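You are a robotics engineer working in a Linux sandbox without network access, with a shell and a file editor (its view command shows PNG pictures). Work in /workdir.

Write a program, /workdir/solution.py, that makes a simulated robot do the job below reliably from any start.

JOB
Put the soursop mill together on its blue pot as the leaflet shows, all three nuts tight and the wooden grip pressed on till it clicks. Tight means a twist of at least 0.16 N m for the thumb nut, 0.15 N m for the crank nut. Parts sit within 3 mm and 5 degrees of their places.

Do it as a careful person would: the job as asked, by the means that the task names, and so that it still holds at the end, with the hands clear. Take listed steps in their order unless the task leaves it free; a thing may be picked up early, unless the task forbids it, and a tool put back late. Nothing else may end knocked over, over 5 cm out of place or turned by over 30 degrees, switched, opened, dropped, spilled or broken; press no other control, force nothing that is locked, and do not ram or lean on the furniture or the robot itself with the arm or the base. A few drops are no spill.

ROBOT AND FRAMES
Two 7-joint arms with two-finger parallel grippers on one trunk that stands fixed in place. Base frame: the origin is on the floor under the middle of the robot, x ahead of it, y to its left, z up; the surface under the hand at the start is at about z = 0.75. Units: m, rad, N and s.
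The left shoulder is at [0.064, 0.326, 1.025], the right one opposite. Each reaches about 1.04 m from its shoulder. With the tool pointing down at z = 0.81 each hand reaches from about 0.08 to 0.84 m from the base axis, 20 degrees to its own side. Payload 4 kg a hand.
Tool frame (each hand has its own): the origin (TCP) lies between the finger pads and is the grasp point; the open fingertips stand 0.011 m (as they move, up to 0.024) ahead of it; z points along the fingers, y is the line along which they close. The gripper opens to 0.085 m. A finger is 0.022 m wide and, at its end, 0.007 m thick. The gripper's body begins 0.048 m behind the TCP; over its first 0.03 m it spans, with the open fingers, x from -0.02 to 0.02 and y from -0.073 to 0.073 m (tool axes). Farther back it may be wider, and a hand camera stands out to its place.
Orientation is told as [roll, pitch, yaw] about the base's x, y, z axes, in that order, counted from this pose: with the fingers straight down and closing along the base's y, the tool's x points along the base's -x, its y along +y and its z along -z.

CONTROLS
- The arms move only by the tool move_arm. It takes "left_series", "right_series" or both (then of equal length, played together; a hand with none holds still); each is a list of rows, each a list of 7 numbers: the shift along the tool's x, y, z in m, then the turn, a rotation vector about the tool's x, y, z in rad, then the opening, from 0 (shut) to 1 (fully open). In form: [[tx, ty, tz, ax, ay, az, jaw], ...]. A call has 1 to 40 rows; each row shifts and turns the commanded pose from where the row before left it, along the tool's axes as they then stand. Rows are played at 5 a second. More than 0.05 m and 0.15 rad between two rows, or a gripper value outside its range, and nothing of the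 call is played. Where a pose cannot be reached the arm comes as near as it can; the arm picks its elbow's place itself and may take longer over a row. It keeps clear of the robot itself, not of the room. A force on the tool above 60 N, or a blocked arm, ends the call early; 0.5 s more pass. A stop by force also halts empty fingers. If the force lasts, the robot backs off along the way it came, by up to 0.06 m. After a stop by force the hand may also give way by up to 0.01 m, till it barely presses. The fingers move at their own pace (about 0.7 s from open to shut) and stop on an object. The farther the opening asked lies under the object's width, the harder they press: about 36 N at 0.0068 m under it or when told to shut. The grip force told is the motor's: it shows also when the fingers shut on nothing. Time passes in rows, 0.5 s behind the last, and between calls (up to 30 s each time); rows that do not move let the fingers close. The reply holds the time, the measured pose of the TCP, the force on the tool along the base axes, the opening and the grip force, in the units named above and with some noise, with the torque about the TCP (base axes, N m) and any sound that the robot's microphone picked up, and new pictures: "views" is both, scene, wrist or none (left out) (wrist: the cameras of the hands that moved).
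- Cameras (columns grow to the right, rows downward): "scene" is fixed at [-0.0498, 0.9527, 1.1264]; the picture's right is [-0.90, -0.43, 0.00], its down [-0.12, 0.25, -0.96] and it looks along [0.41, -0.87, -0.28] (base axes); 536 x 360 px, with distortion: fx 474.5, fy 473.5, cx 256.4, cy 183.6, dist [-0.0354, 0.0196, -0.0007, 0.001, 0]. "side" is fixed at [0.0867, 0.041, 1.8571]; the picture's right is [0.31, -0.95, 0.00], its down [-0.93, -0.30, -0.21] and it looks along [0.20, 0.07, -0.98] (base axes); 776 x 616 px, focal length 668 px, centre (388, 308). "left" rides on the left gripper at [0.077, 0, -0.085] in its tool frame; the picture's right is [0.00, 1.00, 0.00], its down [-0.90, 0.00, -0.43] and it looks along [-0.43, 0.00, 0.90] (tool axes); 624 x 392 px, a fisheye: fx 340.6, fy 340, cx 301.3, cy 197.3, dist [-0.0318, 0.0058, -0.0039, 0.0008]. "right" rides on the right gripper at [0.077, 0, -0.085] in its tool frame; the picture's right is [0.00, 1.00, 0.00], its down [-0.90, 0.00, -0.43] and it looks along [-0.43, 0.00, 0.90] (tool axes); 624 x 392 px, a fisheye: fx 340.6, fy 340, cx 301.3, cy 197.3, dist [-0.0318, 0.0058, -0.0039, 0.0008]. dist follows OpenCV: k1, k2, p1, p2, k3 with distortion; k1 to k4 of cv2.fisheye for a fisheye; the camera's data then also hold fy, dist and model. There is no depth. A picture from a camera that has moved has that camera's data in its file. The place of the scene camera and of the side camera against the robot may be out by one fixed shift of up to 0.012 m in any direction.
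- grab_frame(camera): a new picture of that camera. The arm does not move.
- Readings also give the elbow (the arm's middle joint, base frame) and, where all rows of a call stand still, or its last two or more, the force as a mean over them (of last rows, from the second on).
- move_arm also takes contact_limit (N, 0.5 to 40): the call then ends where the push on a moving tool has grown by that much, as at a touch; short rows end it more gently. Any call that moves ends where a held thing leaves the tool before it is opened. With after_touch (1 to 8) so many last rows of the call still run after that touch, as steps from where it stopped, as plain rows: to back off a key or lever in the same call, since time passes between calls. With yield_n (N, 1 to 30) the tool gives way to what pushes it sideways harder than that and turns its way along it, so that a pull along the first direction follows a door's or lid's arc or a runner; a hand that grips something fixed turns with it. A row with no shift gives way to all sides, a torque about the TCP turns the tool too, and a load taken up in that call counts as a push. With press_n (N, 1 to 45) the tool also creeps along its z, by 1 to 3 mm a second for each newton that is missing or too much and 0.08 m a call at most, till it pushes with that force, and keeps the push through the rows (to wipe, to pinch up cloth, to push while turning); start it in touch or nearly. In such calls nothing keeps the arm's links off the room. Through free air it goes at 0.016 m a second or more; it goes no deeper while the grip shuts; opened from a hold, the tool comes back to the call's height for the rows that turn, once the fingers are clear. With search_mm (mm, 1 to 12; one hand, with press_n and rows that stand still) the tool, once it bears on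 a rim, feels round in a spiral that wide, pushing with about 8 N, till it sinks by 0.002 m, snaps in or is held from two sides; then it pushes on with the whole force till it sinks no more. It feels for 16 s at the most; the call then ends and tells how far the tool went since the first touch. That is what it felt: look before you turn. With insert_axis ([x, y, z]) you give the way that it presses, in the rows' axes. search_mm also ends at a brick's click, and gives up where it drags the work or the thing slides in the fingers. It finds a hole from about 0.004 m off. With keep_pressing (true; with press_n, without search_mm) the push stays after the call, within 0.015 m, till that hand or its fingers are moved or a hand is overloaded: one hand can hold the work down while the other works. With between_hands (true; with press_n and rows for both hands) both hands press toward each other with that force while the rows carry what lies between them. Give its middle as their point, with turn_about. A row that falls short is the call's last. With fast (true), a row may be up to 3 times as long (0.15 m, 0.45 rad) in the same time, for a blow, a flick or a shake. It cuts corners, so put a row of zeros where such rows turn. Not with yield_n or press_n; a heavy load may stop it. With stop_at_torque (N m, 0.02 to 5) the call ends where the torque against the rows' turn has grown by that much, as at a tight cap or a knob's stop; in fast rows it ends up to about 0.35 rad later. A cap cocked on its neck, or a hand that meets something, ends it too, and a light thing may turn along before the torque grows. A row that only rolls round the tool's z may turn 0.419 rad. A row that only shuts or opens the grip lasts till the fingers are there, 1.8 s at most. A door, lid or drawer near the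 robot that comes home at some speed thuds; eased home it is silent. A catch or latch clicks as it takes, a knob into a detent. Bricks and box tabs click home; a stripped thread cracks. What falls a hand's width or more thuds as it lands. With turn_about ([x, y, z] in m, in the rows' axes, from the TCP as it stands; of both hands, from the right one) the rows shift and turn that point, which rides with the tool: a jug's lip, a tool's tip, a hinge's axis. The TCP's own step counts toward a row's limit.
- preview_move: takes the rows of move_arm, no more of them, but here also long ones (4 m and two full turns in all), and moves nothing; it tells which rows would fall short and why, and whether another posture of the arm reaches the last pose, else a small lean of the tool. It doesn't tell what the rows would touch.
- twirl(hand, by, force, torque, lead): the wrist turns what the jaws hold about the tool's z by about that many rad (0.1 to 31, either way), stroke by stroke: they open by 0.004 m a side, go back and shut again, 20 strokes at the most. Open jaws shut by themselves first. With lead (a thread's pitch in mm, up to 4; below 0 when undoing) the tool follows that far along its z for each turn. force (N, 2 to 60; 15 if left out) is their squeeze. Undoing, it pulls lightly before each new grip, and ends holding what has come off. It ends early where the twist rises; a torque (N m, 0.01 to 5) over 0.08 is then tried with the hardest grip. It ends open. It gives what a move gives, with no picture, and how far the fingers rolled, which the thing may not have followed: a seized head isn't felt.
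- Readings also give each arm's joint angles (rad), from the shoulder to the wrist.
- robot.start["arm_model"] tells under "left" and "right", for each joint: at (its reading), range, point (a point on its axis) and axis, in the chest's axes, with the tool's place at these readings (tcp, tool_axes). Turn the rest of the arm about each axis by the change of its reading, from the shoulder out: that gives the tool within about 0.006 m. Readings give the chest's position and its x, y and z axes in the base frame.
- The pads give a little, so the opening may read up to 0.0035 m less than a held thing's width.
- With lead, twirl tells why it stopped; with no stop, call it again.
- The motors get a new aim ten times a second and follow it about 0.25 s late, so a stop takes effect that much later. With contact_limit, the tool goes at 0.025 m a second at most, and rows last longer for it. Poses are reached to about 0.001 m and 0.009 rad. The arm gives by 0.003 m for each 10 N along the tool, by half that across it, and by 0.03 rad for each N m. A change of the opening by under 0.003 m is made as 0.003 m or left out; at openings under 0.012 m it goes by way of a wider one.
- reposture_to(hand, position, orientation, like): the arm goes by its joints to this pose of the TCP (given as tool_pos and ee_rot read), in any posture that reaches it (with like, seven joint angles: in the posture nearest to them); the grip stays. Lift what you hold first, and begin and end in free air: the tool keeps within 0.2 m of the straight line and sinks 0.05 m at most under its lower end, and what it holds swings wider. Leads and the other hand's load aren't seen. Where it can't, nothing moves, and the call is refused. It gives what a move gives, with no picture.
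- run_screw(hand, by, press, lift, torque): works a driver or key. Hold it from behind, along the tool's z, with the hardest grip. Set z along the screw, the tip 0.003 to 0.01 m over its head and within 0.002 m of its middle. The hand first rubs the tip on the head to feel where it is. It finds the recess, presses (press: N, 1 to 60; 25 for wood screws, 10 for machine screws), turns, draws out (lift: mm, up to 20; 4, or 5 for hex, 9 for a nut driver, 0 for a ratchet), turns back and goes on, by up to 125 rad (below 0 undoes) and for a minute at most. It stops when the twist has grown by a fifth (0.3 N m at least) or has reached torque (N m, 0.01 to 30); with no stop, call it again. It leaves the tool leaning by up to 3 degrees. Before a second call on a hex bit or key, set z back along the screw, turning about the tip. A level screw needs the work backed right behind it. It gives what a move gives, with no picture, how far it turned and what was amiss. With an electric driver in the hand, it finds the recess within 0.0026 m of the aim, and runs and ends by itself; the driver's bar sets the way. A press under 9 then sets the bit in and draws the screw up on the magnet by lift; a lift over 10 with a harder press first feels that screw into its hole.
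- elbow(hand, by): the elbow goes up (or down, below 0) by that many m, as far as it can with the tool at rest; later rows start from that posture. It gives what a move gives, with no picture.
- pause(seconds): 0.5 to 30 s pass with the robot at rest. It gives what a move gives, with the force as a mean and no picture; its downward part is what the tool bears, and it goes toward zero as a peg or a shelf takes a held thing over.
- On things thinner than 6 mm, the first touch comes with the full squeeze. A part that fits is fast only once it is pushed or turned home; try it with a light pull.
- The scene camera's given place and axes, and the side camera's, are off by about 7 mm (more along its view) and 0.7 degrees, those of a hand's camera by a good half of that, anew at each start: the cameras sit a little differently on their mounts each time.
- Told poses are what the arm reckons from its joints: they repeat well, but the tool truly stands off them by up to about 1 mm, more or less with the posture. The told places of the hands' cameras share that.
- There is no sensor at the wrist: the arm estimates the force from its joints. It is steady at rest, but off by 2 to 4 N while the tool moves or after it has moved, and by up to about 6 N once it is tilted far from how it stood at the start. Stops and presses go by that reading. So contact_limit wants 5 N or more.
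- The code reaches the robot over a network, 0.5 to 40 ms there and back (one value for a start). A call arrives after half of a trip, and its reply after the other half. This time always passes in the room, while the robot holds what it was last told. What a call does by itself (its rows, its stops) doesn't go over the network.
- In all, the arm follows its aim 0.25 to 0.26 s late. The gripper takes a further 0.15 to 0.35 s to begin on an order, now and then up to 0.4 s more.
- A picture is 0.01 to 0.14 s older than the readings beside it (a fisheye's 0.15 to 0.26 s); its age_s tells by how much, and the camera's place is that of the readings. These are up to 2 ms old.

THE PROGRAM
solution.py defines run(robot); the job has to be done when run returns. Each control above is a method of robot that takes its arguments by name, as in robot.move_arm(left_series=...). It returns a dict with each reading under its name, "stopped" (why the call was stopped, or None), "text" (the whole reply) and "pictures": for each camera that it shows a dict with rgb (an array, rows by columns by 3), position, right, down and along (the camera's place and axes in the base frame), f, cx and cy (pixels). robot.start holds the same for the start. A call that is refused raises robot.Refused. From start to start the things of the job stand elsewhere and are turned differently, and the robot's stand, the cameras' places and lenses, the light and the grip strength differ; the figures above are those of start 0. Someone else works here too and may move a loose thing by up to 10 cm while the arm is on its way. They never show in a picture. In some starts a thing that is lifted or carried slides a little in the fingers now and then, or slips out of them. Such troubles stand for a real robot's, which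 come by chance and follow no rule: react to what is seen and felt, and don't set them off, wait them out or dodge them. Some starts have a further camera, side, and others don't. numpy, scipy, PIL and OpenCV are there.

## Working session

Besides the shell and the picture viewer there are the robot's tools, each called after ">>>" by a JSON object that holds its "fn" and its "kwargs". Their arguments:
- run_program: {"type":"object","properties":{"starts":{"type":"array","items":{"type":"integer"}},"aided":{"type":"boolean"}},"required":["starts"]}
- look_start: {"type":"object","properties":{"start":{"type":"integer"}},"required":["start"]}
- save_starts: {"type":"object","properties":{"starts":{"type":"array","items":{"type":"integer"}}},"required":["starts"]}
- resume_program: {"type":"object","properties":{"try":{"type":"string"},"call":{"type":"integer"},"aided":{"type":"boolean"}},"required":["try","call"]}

Start 0 reads:
clock: 0.0
left_tool_pos: [0.4603, 0.289, 1.0442]
left_ee_rot: [0.0, 0.0, 0.0]
left_wrist_force: [0.0, 0.0, 0.0]
left_torque: [0.0, 0.0, 0.0]
left_grip_width: 0.0852
left_gripper_force: 0.1
left_joint angles: [2.328, -0.805, 1.398, 1.621, 0.792, 1.66, 2.227]
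left_elbow: [0.2728, 0.5401, 1.321]
right_tool_pos: [0.4481, -0.1031, 1.0769]
right_ee_rot: [0.0, 0.0, 0.0]
right_wrist_force: [0.0, 0.0, 0.0]
right_torque: [0.0, 0.0, 0.0]
right_grip_width: 0.0852
right_gripper_force: 0.1
right_joint angles: [0.206, 0.374, -0.485, 1.34, 0.173, 1.468, 2.461]
right_elbow: [0.2089, -0.305, 1.4181]
chest position: [-0.0, 0.0, 1.0247]
chest axes: [[1.0, 0.0, 0.0], [0.0, 1.0, 0.0], [0.0, 0.0, 1.0]]
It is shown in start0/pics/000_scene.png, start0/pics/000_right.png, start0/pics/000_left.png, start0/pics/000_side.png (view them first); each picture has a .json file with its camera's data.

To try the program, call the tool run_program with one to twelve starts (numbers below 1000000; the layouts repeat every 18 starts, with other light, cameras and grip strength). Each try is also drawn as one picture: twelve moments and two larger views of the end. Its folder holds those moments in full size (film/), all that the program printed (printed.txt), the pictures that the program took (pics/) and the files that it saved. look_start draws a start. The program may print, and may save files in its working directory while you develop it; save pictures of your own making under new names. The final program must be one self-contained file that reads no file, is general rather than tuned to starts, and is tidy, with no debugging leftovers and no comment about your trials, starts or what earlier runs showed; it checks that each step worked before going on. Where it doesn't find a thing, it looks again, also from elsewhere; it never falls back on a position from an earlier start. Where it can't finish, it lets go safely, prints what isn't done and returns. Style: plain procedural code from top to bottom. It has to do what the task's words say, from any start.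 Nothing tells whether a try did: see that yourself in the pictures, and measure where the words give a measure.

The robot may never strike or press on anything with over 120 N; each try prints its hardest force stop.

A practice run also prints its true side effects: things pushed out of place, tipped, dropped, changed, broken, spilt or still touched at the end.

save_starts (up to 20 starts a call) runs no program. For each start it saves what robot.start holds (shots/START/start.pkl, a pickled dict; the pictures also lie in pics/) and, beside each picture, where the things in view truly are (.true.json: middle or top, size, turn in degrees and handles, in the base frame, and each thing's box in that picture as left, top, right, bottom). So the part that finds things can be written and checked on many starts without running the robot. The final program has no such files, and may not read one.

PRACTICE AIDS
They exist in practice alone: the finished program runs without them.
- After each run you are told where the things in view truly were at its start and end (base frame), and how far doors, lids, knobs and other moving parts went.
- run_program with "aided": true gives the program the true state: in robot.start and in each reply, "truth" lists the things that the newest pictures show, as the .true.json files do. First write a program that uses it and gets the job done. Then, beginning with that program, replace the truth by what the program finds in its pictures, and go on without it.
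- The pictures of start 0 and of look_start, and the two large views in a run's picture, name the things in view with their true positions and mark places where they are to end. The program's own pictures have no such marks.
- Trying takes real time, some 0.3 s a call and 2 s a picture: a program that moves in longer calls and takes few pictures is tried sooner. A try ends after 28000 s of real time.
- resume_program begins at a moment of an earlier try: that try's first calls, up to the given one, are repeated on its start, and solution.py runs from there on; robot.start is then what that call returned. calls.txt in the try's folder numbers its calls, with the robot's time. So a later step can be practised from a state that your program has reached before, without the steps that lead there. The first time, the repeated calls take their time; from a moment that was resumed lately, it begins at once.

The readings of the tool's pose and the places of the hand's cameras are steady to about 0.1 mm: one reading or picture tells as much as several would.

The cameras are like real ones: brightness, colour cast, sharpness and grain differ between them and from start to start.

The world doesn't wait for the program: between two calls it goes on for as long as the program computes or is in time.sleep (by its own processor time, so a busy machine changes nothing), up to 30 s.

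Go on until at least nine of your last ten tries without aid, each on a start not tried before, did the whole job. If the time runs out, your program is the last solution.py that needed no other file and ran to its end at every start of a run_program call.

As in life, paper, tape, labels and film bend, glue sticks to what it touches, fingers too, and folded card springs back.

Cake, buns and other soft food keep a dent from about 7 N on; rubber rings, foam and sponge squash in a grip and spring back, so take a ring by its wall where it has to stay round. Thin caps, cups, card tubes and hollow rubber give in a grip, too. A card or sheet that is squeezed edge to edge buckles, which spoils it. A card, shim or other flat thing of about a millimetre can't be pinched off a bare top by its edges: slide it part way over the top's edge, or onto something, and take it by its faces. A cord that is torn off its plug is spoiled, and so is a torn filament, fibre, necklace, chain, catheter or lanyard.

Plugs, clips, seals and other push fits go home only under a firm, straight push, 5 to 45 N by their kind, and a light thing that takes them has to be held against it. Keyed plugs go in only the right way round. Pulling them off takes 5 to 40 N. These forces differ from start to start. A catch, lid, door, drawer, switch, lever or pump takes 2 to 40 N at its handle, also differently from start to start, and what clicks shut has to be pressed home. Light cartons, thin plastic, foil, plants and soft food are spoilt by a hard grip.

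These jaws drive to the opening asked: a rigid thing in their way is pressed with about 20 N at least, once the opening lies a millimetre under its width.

```bash
cd /workdir; ls -laR . | head -60; cat start0/pics/*.json; nproc; free -g; python3 -c "import cv2, scipy, numpy; print(cv2.__version__, scipy.__version__, numpy.__version__)"
```

```text
.:
total 16
drwxr-xr-x  4 agent agent 4096 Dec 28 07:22 .
drwxr-xr-x 22 root  root  4096 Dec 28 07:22 ..
drwxr-xr-x  2 agent agent 4096 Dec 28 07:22 pics
drwxr-xr-x  3 agent agent 4096 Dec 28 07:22 start0

./pics:
total 8
drwxr-xr-x 2 agent agent 4096 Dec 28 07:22 .
drwxr-xr-x 4 agent agent 4096 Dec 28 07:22 ..

./start0:
total 12
drwxr-xr-x 3 agent agent 4096 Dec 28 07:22 .
drwxr-xr-x 4 agent agent 4096 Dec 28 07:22 ..
drwxr-xr-x 2 agent agent 4096 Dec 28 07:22 pics

./start0/pics:
total 1740
drwxr-xr-x 2 agent agent   4096 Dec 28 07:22 .
drwxr-xr-x 3 agent agent   4096 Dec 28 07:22 ..
-rw-r--r-- 1 agent agent    271 Jan  1  1970 000_left.json
-rw-r--r-- 1 agent agent 363549 Jan  1  1970 000_left.png
-rw-r--r-- 1 agent agent    274 Jan  1  1970 000_right.json
-rw-r--r-- 1 agent agent 387414 Jan  1  1970 000_right.png
-rw-r--r-- 1 agent agent    277 Jan  1  1970 000_scene.json
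-rw-r--r-- 1 agent agent 295981 Jan  1  1970 000_scene.png
-rw-r--r-- 1 agent agent    196 Jan  1  1970 000_side.json
-rw-r--r-- 1 agent agent 704210 Jan  1  1970 000_side.png
{"position": [0.3834, 0.2883, 1.1282], "right": [0.0003, 1.0, -0.0011], "down": [0.9033, 0.0002, 0.429], "along": [0.429, -0.0011, -0.9033], "f": 340.6, "cx": 301.3, "cy": 197.3, "fy": 340.0, "dist": [-0.0318, 0.0058, -0.0039, 0.0008], "model": "fisheye", "age_s": 0.218}{"position": [0.3715, -0.1029, 1.1618], "right": [0.0004, 1.0, -0.0014], "down": [0.9031, 0.0002, 0.4295], "along": [0.4295, -0.0014, -0.9031], "f": 340.6, "cx": 301.3, "cy": 197.3, "fy": 340.0, "dist": [-0.0318, 0.0058, -0.0039, 0.0008], "model": "fisheye", "age_s": 0.181}{"position": [-0.0498, 0.9527, 1.1264], "right": [-0.9019, -0.432, 0.0], "down": [-0.1204, 0.2514, -0.9604], "along": [0.4149, -0.8662, -0.2787], "f": 474.5, "cx": 256.4, "cy": 183.6, "fy": 473.5, "dist": [-0.0354, 0.0196, -0.0007, 0.001, 0], "model": "radial", "age_s": 0.104}{"position": [0.0867, 0.041, 1.8571], "right": [0.3103, -0.9506, 0.0], "down": [-0.9285, -0.303, -0.2147], "along": [0.2041, 0.0666, -0.9767], "f": 668.2, "cx": 388.0, "cy": 308.0, "age_s": 0.101}2
               total        used        free      shared  buff/cache   available
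Mem:               3           0           3           0           0           3
Swap:              0           0           0
4.12.0 1.16.1 2.3.5
```

View /workdir/start0/pics/000_scene.png

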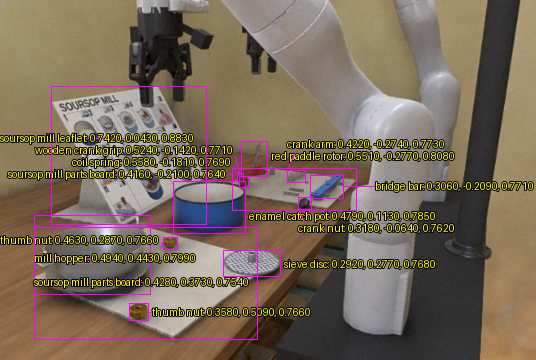

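View /workdir/start0/pics/000_side.png

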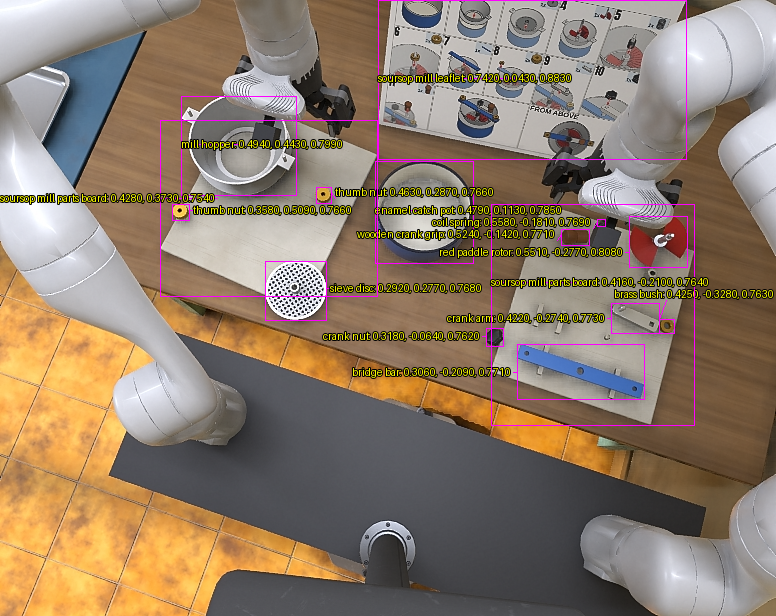

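View /workdir/start0/pics/000_left.png

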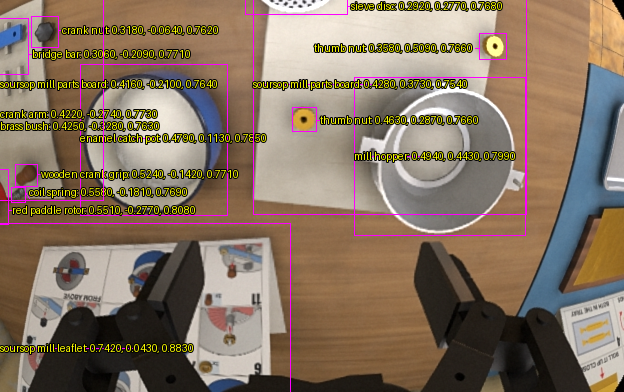

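View /workdir/start0/pics/000_right.png

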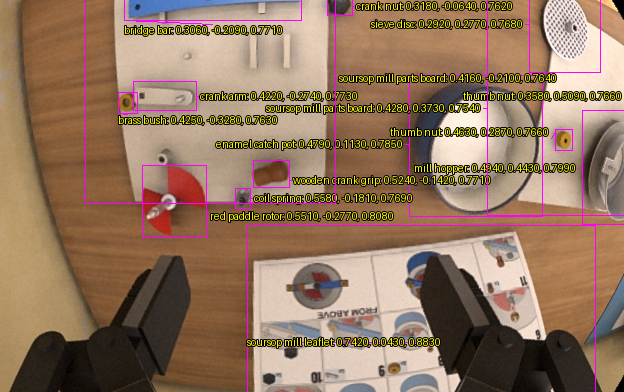

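>>> {"fn": "save_starts", "kwargs": {"starts": [0,1,2,3,4,5,6,7,8,9,10,11,12,13,14,15,16,17]}}

```text
shots/0: start.pkl, pics/000_scene.true.json, pics/000_right.true.json, pics/000_left.true.json, pics/000_side.true.json
shots/1: start.pkl, pics/000_scene.true.json, pics/000_right.true.json, pics/000_left.true.json, pics/000_side.true.json
shots/2: start.pkl, pics/000_scene.true.json, pics/000_right.true.json, pics/000_left.true.json, pics/000_side.true.json
shots/3: start.pkl, pics/000_scene.true.json, pics/000_right.true.json, pics/000_left.true.json, pics/000_side.true.json
shots/4: start.pkl, pics/000_scene.true.json, pics/000_right.true.json, pics/000_left.true.json, pics/000_side.true.json
shots/5: start.pkl, pics/000_scene.true.json, pics/000_right.true.json, pics/000_left.true.json, pics/000_side.true.json
shots/6: start.pkl, pics/000_scene.true.json, pics/000_right.true.json, pics/000_left.true.json, pics/000_side.true.json
shots/7: start.pkl, pics/000_scene.true.json, pics/000_right.true.json, pics/000_left.true.json, pics/000_side.true.json
shots/8: start.pkl, pics/000_scene.true.json, pics/000_right.true.json, pics/000_left.true.json, pics/000_side.true.json
shots/9: start.pkl, pics/000_scene.true.json, pics/000_right.true.json, pics/000_left.true.json, pics/000_side.true.json
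shots/10: start.pkl, pics/000_scene.true.json, pics/000_right.true.json, pics/000_left.true.json, pics/000_side.true.json
shots/11: start.pkl, pics/000_scene.true.json, pics/000_right.true.json, pics/000_left.true.json, pics/000_side.true.json
shots/12: start.pkl, pics/000_scene.true.json, pics/000_right.true.json, pics/000_left.true.json, pics/000_side.true.json
shots/13: start.pkl, pics/000_scene.true.json, pics/000_right.true.json, pics/000_left.true.json, pics/000_side.true.json
shots/14: start.pkl, pics/000_scene.true.json, pics/000_right.true.json, pics/000_left.true.json, pics/000_side.true.json
shots/15: start.pkl, pics/000_scene.true.json, pics/000_right.true.json, pics/000_left.true.json, pics/000_side.true.json
shots/16: start.pkl, pics/000_scene.true.json, pics/000_right.true.json, pics/000_left.true.json, pics/000_side.true.json
shots/17: start.pkl, pics/000_scene.true.json, pics/000_right.true.json, pics/000_left.true.json, pics/000_side.true.json
```

```bash
cd /workdir; ls -R shots/0; cat shots/0/pics/000_side.true.json; echo; python3 -c "
import pickle
s=pickle.load(open('shots/0/start.pkl','rb'))
for k,v in s.items():
    if k=='pictures':
        for c,p in v.items(): print(c,{a:(b.shape if a=='rgb' else b) for a,b in p.items()})
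    else: print(k,v)
"
```

```text
shots/0:
pics
start.pkl

shots/0/pics:
000_left.json
000_left.png
000_left.true.json
000_right.json
000_right.png
000_right.true.json
000_scene.json
000_scene.png
000_scene.true.json
000_side.json
000_side.png
000_side.true.json
{"time_s": 0.0, "things": [{"name": "enamel catch pot", "centre": [0.479, 0.113, 0.785], "size": [0.159, 0.159, 0.07], "yaw": 172.0, "tilt": 0, "foot_top_z": [0.75, 0.82], "box": [375, 161, 473, 263]}, {"name": "mill hopper", "centre": [0.494, 0.443, 0.799], "size": [0.206, 0.168, 0.083], "yaw": -99.0, "tilt": 0, "foot_top_z": [0.758, 0.841], "box": [181, 96, 296, 195]}, {"name": "sieve disc", "centre": [0.292, 0.277, 0.768], "size": [0.102, 0.102, 0.02], "yaw": 52.0, "tilt": 0, "foot_top_z": [0.758, 0.778], "box": [265, 261, 326, 320]}, {"name": "red paddle rotor", "centre": [0.551, -0.277, 0.808], "size": [0.093, 0.089, 0.103], "yaw": -111.0, "tilt": 15, "foot_top_z": [0.747, 0.869], "box": [629, 216, 687, 267]}, {"name": "coil spring", "centre": [0.558, -0.181, 0.769], "size": [0.018, 0.017, 0.022], "yaw": 8.0, "tilt": 0, "foot_top_z": [0.758, 0.78], "box": [597, 219, 605, 226]}, {"name": "brass bush", "centre": [0.425, -0.328, 0.763], "size": [0.023, 0.022, 0.009], "yaw": -13.0, "tilt": 0, "foot_top_z": [0.758, 0.767], "box": [659, 319, 674, 333]}, {"name": "bridge bar", "centre": [0.306, -0.209, 0.771], "size": [0.206, 0.024, 0.006], "yaw": -90.0, "tilt": 0, "foot_top_z": [0.768, 0.774], "box": [517, 344, 644, 399]}, {"name": "crank arm", "centre": [0.422, -0.274, 0.773], "size": [0.078, 0.021, 0.03], "yaw": 82.0, "tilt": 0, "foot_top_z": [0.758, 0.788], "box": [611, 303, 659, 333]}, {"name": "thumb nut", "centre": [0.463, 0.287, 0.766], "size": [0.026, 0.025, 0.016], "yaw": -164.0, "tilt": 0, "foot_top_z":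 [0.758, 0.774], "box": [316, 187, 331, 203]}, {"name": "thumb nut", "centre": [0.358, 0.509, 0.766], "size": [0.026, 0.025, 0.016], "yaw": 67.0, "tilt": 0, "foot_top_z": [0.758, 0.774], "box": [172, 204, 189, 220]}, {"name": "crank nut", "centre": [0.318, -0.064, 0.762], "size": [0.03, 0.029, 0.018], "yaw": -164.0, "tilt": 42, "foot_top_z": [0.741, 0.782], "box": [486, 328, 503, 346]}, {"name": "wooden crank grip", "centre": [0.524, -0.142, 0.771], "size": [0.027, 0.027, 0.042], "yaw": -150.0, "tilt": 85, "foot_top_z": [0.751, 0.791], "box": [561, 229, 589, 245]}, {"name": "soursop mill parts board", "centre": [0.428, 0.373, 0.754], "size": [0.27, 0.31, 0.008], "yaw": -96.0, "tilt": 0, "foot_top_z": [0.75, 0.758], "box": [160, 120, 377, 296]}, {"name": "soursop mill parts board", "centre": [0.416, -0.21, 0.764], "size": [0.27, 0.31, 0.029], "yaw": -90.0, "tilt": 0, "foot_top_z": [0.75, 0.779], "box": [491, 204, 694, 425]}, {"name": "soursop mill leaflet", "centre": [0.742, 0.043, 0.883], "size": [0.42, 0.193, 0.265], "yaw": -84.0, "tilt": 0, "foot_top_z": [0.75, 1.015], "box": [378, 0, 686, 159]}]}
stopped None
text clock: 0.0
left_tool_pos: [0.4603, 0.289, 1.0442]
left_ee_rot: [0.0, 0.0, 0.0]
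left_wrist_force: [0.0, 0.0, 0.0]
left_torque: [0.0, 0.0, 0.0]
left_grip_width: 0.0852
left_gripper_force: 0.1
left_joint angles: [2.328, -0.805, 1.398, 1.621, 0.792, 1.66, 2.227]
left_elbow: [0.2728, 0.5401, 1.321]
right_tool_pos: [0.4481, -0.1031, 1.0769]
right_ee_rot: [0.0, 0.0, 0.0]
right_wrist_force: [0.0, 0.0, 0.0]
right_torque: [0.0, 0.0, 0.0]
right_grip_width: 0.0852
right_gripper_force: 0.1
right_joint angles: [0.206, 0.374, -0.485, 1.34, 0.173, 1.468, 2.461]
right_elbow: [0.2089, -0.305, 1.4181]
chest position: [-0.0, 0.0, 1.0247]
chest axes: [[1.0, 0.0, 0.0], [0.0, 1.0, 0.0], [0.0, 0.0, 1.0]]
clock 0.0
left_tool_pos [0.4603, 0.289, 1.0442]
left_ee_rot [0.0, 0.0, 0.0]
left_wrist_force [0.0, 0.0, 0.0]
left_torque [0.0, 0.0, 0.0]
left_grip_width 0.0852
left_gripper_force 0.1
left_joint angles [2.328, -0.805, 1.398, 1.621, 0.792, 1.66, 2.227]
left_elbow [0.2728, 0.5401, 1.321]
right_tool_pos [0.4481, -0.1031, 1.0769]
right_ee_rot [0.0, 0.0, 0.0]
right_wrist_force [0.0, 0.0, 0.0]
right_torque [0.0, 0.0, 0.0]
right_grip_width 0.0852
right_gripper_force 0.1
right_joint angles [0.206, 0.374, -0.485, 1.34, 0.173, 1.468, 2.461]
right_elbow [0.2089, -0.305, 1.4181]
chest position [-0.0, 0.0, 1.0247]
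chest axes [[1.0, 0.0, 0.0], [0.0, 1.0, 0.0], [0.0, 0.0, 1.0]]
scene {'position': array([-0.0498,  0.9527,  1.1264]), 'right': array([-0.9019, -0.432 ,  0.    ]), 'down': array([-0.1204,  0.2514, -0.9604]), 'along': array([ 0.4149, -0.8662, -0.2787]), 'f': 474.5, 'cx': 256.4, 'cy': 183.6, 'fy': 473.5, 'dist': array([-0.0354,  0.0196, -0.0007,  0.001 ,  0.    ]), 'model': 'radial', 'age_s': 0.104, 'rgb': (360, 536, 3)}
right {'position': array([ 0.3715, -0.1029,  1.1618]), 'right': array([ 4.0e-04,  1.0e+00, -1.4e-03]), 'down': array([9.031e-01, 2.000e-04, 4.295e-01]), 'along': array([ 0.4295, -0.0014, -0.9031]), 'f': 340.6, 'cx': 301.3, 'cy': 197.3, 'fy': 340.0, 'dist': array([-0.0318,  0.0058, -0.0039,  0.0008]), 'model': 'fisheye', 'age_s': 0.181, 'rgb': (392, 624, 3)}
left {'position': array([0.3834, 0.2883, 1.1282]), 'right': array([ 3.0e-04,  1.0e+00, -1.1e-03]), 'down': array([9.033e-01, 2.000e-04, 4.290e-01]), 'along': array([ 0.429 , -0.0011, -0.9033]), 'f': 340.6, 'cx': 301.3, 'cy': 197.3, 'fy': 340.0, 'dist': array([-0.0318,  0.0058, -0.0039,  0.0008]), 'model': 'fisheye', 'age_s': 0.218, 'rgb': (392, 624, 3)}
side {'position': array([0.0867, 0.041 , 1.8571]), 'right': array([ 0.3103, -0.9506,  0.    ]), 'down': array([-0.9285, -0.303 , -0.2147]), 'along': array([ 0.2041,  0.0666, -0.9767]), 'f': 668.2, 'cx': 388.0, 'cy': 308.0, 'age_s': 0.101, 'rgb': (616, 776, 3)}
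arm_model {'left': {'at': [2.32879, -0.80425, 1.39853, 1.62071, 0.79273, 1.65946, 2.22739], 'range': [[-3.05433, 3.05433], [-2.19911, 2.19911], [-3.05433, 3.05433], [0.03491, 2.53073], [-3.05433, 3.05433], [-2.04204, 2.04204], [-3.05433, 3.05433]], 'point': [[0.06, 0.33, -0.1284], [0.0639, 0.3263, 0.0], [0.1727, 0.432, 0.1459], [0.2731, 0.5396, 0.2964], [0.3961, 0.3728, 0.3194], [0.4604, 0.2891, 0.3288], [0.4602, 0.289, 0.1613]], 'axis': [[0.0, 0.0, -1.0], [0.7262, -0.6874, 0.0], [0.4951, 0.5231, 0.6937], [0.5943, 0.3786, -0.7096], [0.6083, -0.7887, 0.0886], [0.7919, 0.6107, -0.0002], [-0.0001, -0.0002, -1.0]], 'slides': [False, False, False, False, False, False, False], 'tcp': [0.4602, 0.289, 0.0193], 'tool_axes': [[-1.0, -0.0003, 0.0001], [-0.0003, 1.0, -0.0002], [-0.0001, -0.0002, -1.0]]}, 'right': {'at': [0.20665, 0.37437, -0.48503, 1.34006, 0.17296, 1.46852, 2.46109], 'range': [[-3.05433, 3.05433], [-2.19911, 2.19911], [-3.05433, 3.05433], [0.03491, 2.53073], [-3.05433, 3.05433], [-2.04204, 2.04204], [-3.05433, 3.05433]], 'point': [[0.06, -0.33, -0.1284], [0.0611, -0.3353, 0.0], [0.1377, -0.3257, 0.1958], [0.2091, -0.305, 0.3927], [0.3664, -0.1696, 0.3725], [0.4482, -0.1031, 0.3617], [0.4482, -0.1031, 0.1943]], 'axis': [[0.0, 0.0, 1.0], [-0.2053, 0.9787, 0.0], [-0.3579, -0.0751, -0.9307], [-0.6063, 0.7767, 0.1705], [-0.7732, -0.6259, 0.102], [-0.6293, 0.7772, -0.0007], [-0.0005, 0.0006, 1.0]], 'slides': [False, False, False, False, False, False, False], 'tcp': [0.4482, -0.1032, 0.0522], 'tool_axes': [[-1.0, -0.0002, -0.0005], [-0.0002, 1.0, -0.0006], [0.0005, -0.0006, -1.0]]}}
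```

```bash
cd /workdir; mkdir -p tmp; cat > tmp/sheet.py <<'E'
import pickle, numpy as np, cv2, json
for s in range(18):
    d=pickle.load(open(f'shots/{s}/start.pkl','rb'))
    print(s, list(d['pictures']), d['left_tool_pos'], d['right_tool_pos'], d['chest position'], d['left_ee_rot'], d['right_ee_rot'])
    for c in ['left','scene']:
        p=d['pictures'][c]; print('   ',c,p['rgb'].shape,p['f'],p['cx'],p['cy'],p.get('model'),p.get('dist'), p['position'])
for k in range(3):
    ims=[]
    for s in range(6*k,6*k+6):
        d=pickle.load(open(f'shots/{s}/start.pkl','rb'))
        im=d['pictures'].get('side',d['pictures']['scene'])['rgb']
        ims.append(cv2.resize(im,(640,500)))
    cv2.imwrite(f'tmp/sheet{k}.png',np.vstack([np.hstack(ims[:3]),np.hstack(ims[3:])])[:,:,::-1])
E
python3 tmp/sheet.py
```

```text
0 ['scene', 'right', 'left', 'side'] [0.4603, 0.289, 1.0442] [0.4481, -0.1031, 1.0769] [-0.0, 0.0, 1.0247] [0.0, 0.0, 0.0] [0.0, 0.0, 0.0]
    left (392, 624, 3) 340.6 301.3 197.3 fisheye [-0.0318  0.0058 -0.0039  0.0008] [0.3834 0.2883 1.1282]
    scene (360, 536, 3) 474.5 256.4 183.6 radial [-0.0354  0.0196 -0.0007  0.001   0.    ] [-0.0498  0.9527  1.1264]
1 ['scene', 'right', 'left', 'side'] [0.4219, 0.183, 1.0984] [0.4156, -0.197, 1.0854] [0.0001, 0.0002, 1.0249] [0.0, 0.0, 0.0] [0.0, -0.002, 0.0]
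    left (392, 624, 3) 340.6 301.3 197.3 fisheye [-0.0318  0.0058 -0.0039  0.0008] [0.3448 0.1838 1.1828]
    scene (360, 536, 3) 474.5 256.4 183.6 radial [-0.0354  0.0196 -0.0007  0.001   0.    ] [-0.01    1.0024  1.1028]
2 ['scene', 'right', 'left', 'side'] [0.5044, 0.202, 1.0381] [0.4765, -0.2618, 1.0817] [0.0, -0.0001, 1.0246] [0.0, 0.0, 0.002] [0.0, 0.0, 0.0]
    left (392, 624, 3) 340.6 301.3 197.3 fisheye [-0.0318  0.0058 -0.0039  0.0008] [0.4268 0.2019 1.1224]
    scene (360, 536, 3) 450.3 256.4 183.6 radial [-0.0354  0.0196 -0.0007  0.001   0.    ] [0.1588 0.9185 1.1881]
3 ['scene', 'right', 'left', 'side'] [0.4543, 0.2983, 1.0596] [0.5296, -0.1229, 1.0164] [0.0002, 0.0001, 1.0249] [-0.001, -0.002, 0.0] [0.0, 0.0, -0.002]
    left (392, 624, 3) 340.6 301.3 197.3 fisheye [-0.0318  0.0058 -0.0039  0.0008] [0.3766 0.2986 1.1435]
    scene (360, 536, 3) 432.3 256.4 183.6 radial [-0.0354  0.0196 -0.0007  0.001   0.    ] [0.0833 0.8882 1.2349]
4 ['scene', 'right', 'left', 'side'] [0.4425, 0.1252, 1.0472] [0.471, -0.2698, 1.0504] [-0.0001, 0.0, 1.0249] [0.0, 0.0, 0.002] [0.0, 0.0, 0.002]
    left (392, 624, 3) 340.6 301.3 197.3 fisheye [-0.0318  0.0058 -0.0039  0.0008] [0.3651 0.1256 1.1313]
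    scene (360, 536, 3) 434.9 256.4 183.6 radial [-0.0354  0.0196 -0.0007  0.001   0.    ] [0.1504 0.9055 1.1821]
5 ['scene', 'right', 'left', 'side'] [0.4186, 0.19, 1.0864] [0.4165, -0.1956, 1.0774] [0.0001, 0.0001, 1.0248] [0.0, 0.0, 0.002] [0.002, 0.0, 0.0]
    left (392, 624, 3) 340.6 301.3 197.3 fisheye [-0.0318  0.0058 -0.0039  0.0008] [0.3423 0.1902 1.1705]
    scene (360, 536, 3) 474.5 256.4 183.6 radial [-0.0354  0.0196 -0.0007  0.001   0.    ] [0.0012 1.0508 1.0969]
6 ['scene', 'right', 'left', 'side'] [0.4784, 0.2577, 1.0454] [0.5216, -0.1523, 1.0196] [-0.0, 0.0001, 1.0248] [-0.004, -0.002, 0.0] [0.0, 0.0, 0.0]
    left (392, 624, 3) 340.6 301.3 197.3 fisheye [-0.0318  0.0058 -0.0039  0.0008] [0.4003 0.2579 1.1293]
    scene (360, 536, 3) 451.1 256.4 183.6 radial [-0.0354  0.0196 -0.0007  0.001   0.    ] [0.1182 0.9724 1.2012]
7 ['scene', 'right', 'left', 'side'] [0.5359, 0.0914, 1.0131] [0.4822, -0.2496, 1.0098] [-0.0001, 0.0002, 1.0248] [0.0, 0.0, 0.002] [0.0, -0.002, 0.005]
    left (392, 624, 3) 340.6 301.3 197.3 fisheye [-0.0318  0.0058 -0.0039  0.0008] [0.4582 0.0911 1.0971]
    scene (360, 536, 3) 474.5 256.4 183.6 radial [-0.0354  0.0196 -0.0007  0.001   0.    ] [0.1803 0.8748 1.1458]
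8 ['scene', 'right', 'left', 'side'] [0.4546, 0.2977, 1.0698] [0.4326, -0.1559, 1.0748] [-0.0, -0.0001, 1.0247] [0.002, -0.002, 0.0] [0.0, 0.0, 0.0]
    left (392, 624, 3) 340.6 301.3 197.3 fisheye [-0.0318  0.0058 -0.0039  0.0008] [0.3782 0.2974 1.1536]
    scene (360, 536, 3) 405.9 256.4 183.6 radial [-0.0354  0.0196 -0.0007  0.001   0.    ] [0.2307 0.9355 1.3103]
9 ['scene', 'right', 'left', 'side'] [0.4453, 0.1149, 1.0909] [0.4933, -0.2289, 1.0236] [-0.0, -0.0001, 1.0248] [0.002, 0.0, 0.0] [0.0, -0.002, -0.002]
    left (392, 624, 3) 340.6 301.3 197.3 fisheye [-0.0318  0.0058 -0.0039  0.0008] [0.3688 0.1154 1.175 ]
    scene (360, 536, 3) 429.2 256.4 183.6 radial [-0.0354  0.0196 -0.0007  0.001   0.    ] [0.162  0.9492 1.155 ]
10 ['scene', 'right', 'left', 'side'] [0.4183, 0.1906, 1.086] [0.4059, -0.2169, 1.103] [-0.0, 0.0, 1.0247] [0.0, 0.0, 0.001] [0.0, -0.002, 0.0]
    left (392, 624, 3) 340.6 301.3 197.3 fisheye [-0.0318  0.0058 -0.0039  0.0008] [0.3421 0.1908 1.1701]
    scene (360, 536, 3) 474.5 256.4 183.6 radial [-0.0354  0.0196 -0.0007  0.001   0.    ] [0.1786 0.9737 1.0994]
11 ['scene', 'right', 'left', 'side'] [0.4436, 0.1208, 1.1134] [0.4771, -0.2617, 1.0366] [-0.0001, -0.0001, 1.0249] [0.0, 0.0, 0.002] [0.0, -0.002, -0.002]
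    left (392, 624, 3) 340.6 301.3 197.3 fisheye [-0.0318  0.0058 -0.0039  0.0008] [0.3671 0.1216 1.1971]
    scene (360, 536, 3) 420.0 256.4 183.6 radial [-0.0354  0.0196 -0.0007  0.001   0.    ] [0.0436 0.8552 1.2839]
12 ['scene', 'right', 'left', 'side'] [0.4239, 0.1787, 1.0919] [0.4836, -0.2475, 1.0196] [0.0001, 0.0001, 1.0248] [0.0, 0.0, 0.002] [0.0, 0.0, 0.0]
    left (392, 624, 3) 340.6 301.3 197.3 fisheye [-0.0318  0.0058 -0.0039  0.0008] [0.3465 0.1787 1.1762]
    scene (360, 536, 3) 424.5 256.4 183.6 radial [-0.0354  0.0196 -0.0007  0.001   0.    ] [0.576  0.8706 1.2745]
13 ['scene', 'right', 'left', 'side'] [0.4366, 0.3233, 1.1075] [0.449, -0.0979, 1.1091] [0.0001, 0.0001, 1.0249] [0.0, -0.002, -0.003] [0.002, 0.0, 0.0]
    left (392, 624, 3) 340.6 301.3 197.3 fisheye [-0.0318  0.0058 -0.0039  0.0008] [0.359  0.3232 1.1913]
    scene (360, 536, 3) 454.2 256.4 183.6 radial [-0.0354  0.0196 -0.0007  0.001   0.    ] [0.1894 1.0328 1.156 ]
14 ['scene', 'right', 'left', 'side'] [0.4246, 0.1765, 1.0667] [0.4842, -0.2472, 1.0271] [0.0002, -0.0, 1.0249] [0.0, 0.0, 0.002] [0.0, 0.0, 0.0]
    left (392, 624, 3) 340.6 301.3 197.3 fisheye [-0.0318  0.0058 -0.0039  0.0008] [0.3483 0.1759 1.1508]
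    scene (360, 536, 3) 426.2 256.4 183.6 radial [-0.0354  0.0196 -0.0007  0.001   0.    ] [0.0701 0.8693 1.2998]
15 ['scene', 'right', 'left', 'side'] [0.4474, 0.1052, 1.0977] [0.451, -0.3038, 1.042] [-0.0, -0.0001, 1.0248] [0.0, 0.0, 0.0] [0.0, 0.0, 0.0]
    left (392, 624, 3) 340.6 301.3 197.3 fisheye [-0.0318  0.0058 -0.0039  0.0008] [0.3702 0.1055 1.1819]
    scene (360, 536, 3) 474.5 256.4 183.6 radial [-0.0354  0.0196 -0.0007  0.001   0.    ] [0.1058 0.9213 1.2221]
16 ['scene', 'right', 'left', 'side'] [0.4547, 0.07, 1.0417] [0.4739, -0.327, 1.0591] [-0.0003, 0.0, 1.0249] [0.002, 0.0, -0.002] [0.0, -0.002, -0.002]
    left (392, 624, 3) 340.6 301.3 197.3 fisheye [-0.0318  0.0058 -0.0039  0.0008] [0.3782 0.0699 1.1257]
    scene (360, 536, 3) 451.8 256.4 183.6 radial [-0.0354  0.0196 -0.0007  0.001   0.    ] [0.0206 0.8272 1.1816]
17 ['scene', 'right', 'left', 'side'] [0.499, 0.2145, 1.0491] [0.5096, -0.188, 1.0447] [-0.0, -0.0, 1.0249] [0.0, 0.0, 0.0] [0.0, 0.0, 0.0]
    left (392, 624, 3) 340.6 301.3 197.3 fisheye [-0.0318  0.0058 -0.0039  0.0008] [0.4218 0.2137 1.1329]
    scene (360, 536, 3) 474.5 256.4 183.6 radial [-0.0354  0.0196 -0.0007  0.001   0.    ] [0.2172 0.9513 1.2132]
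```

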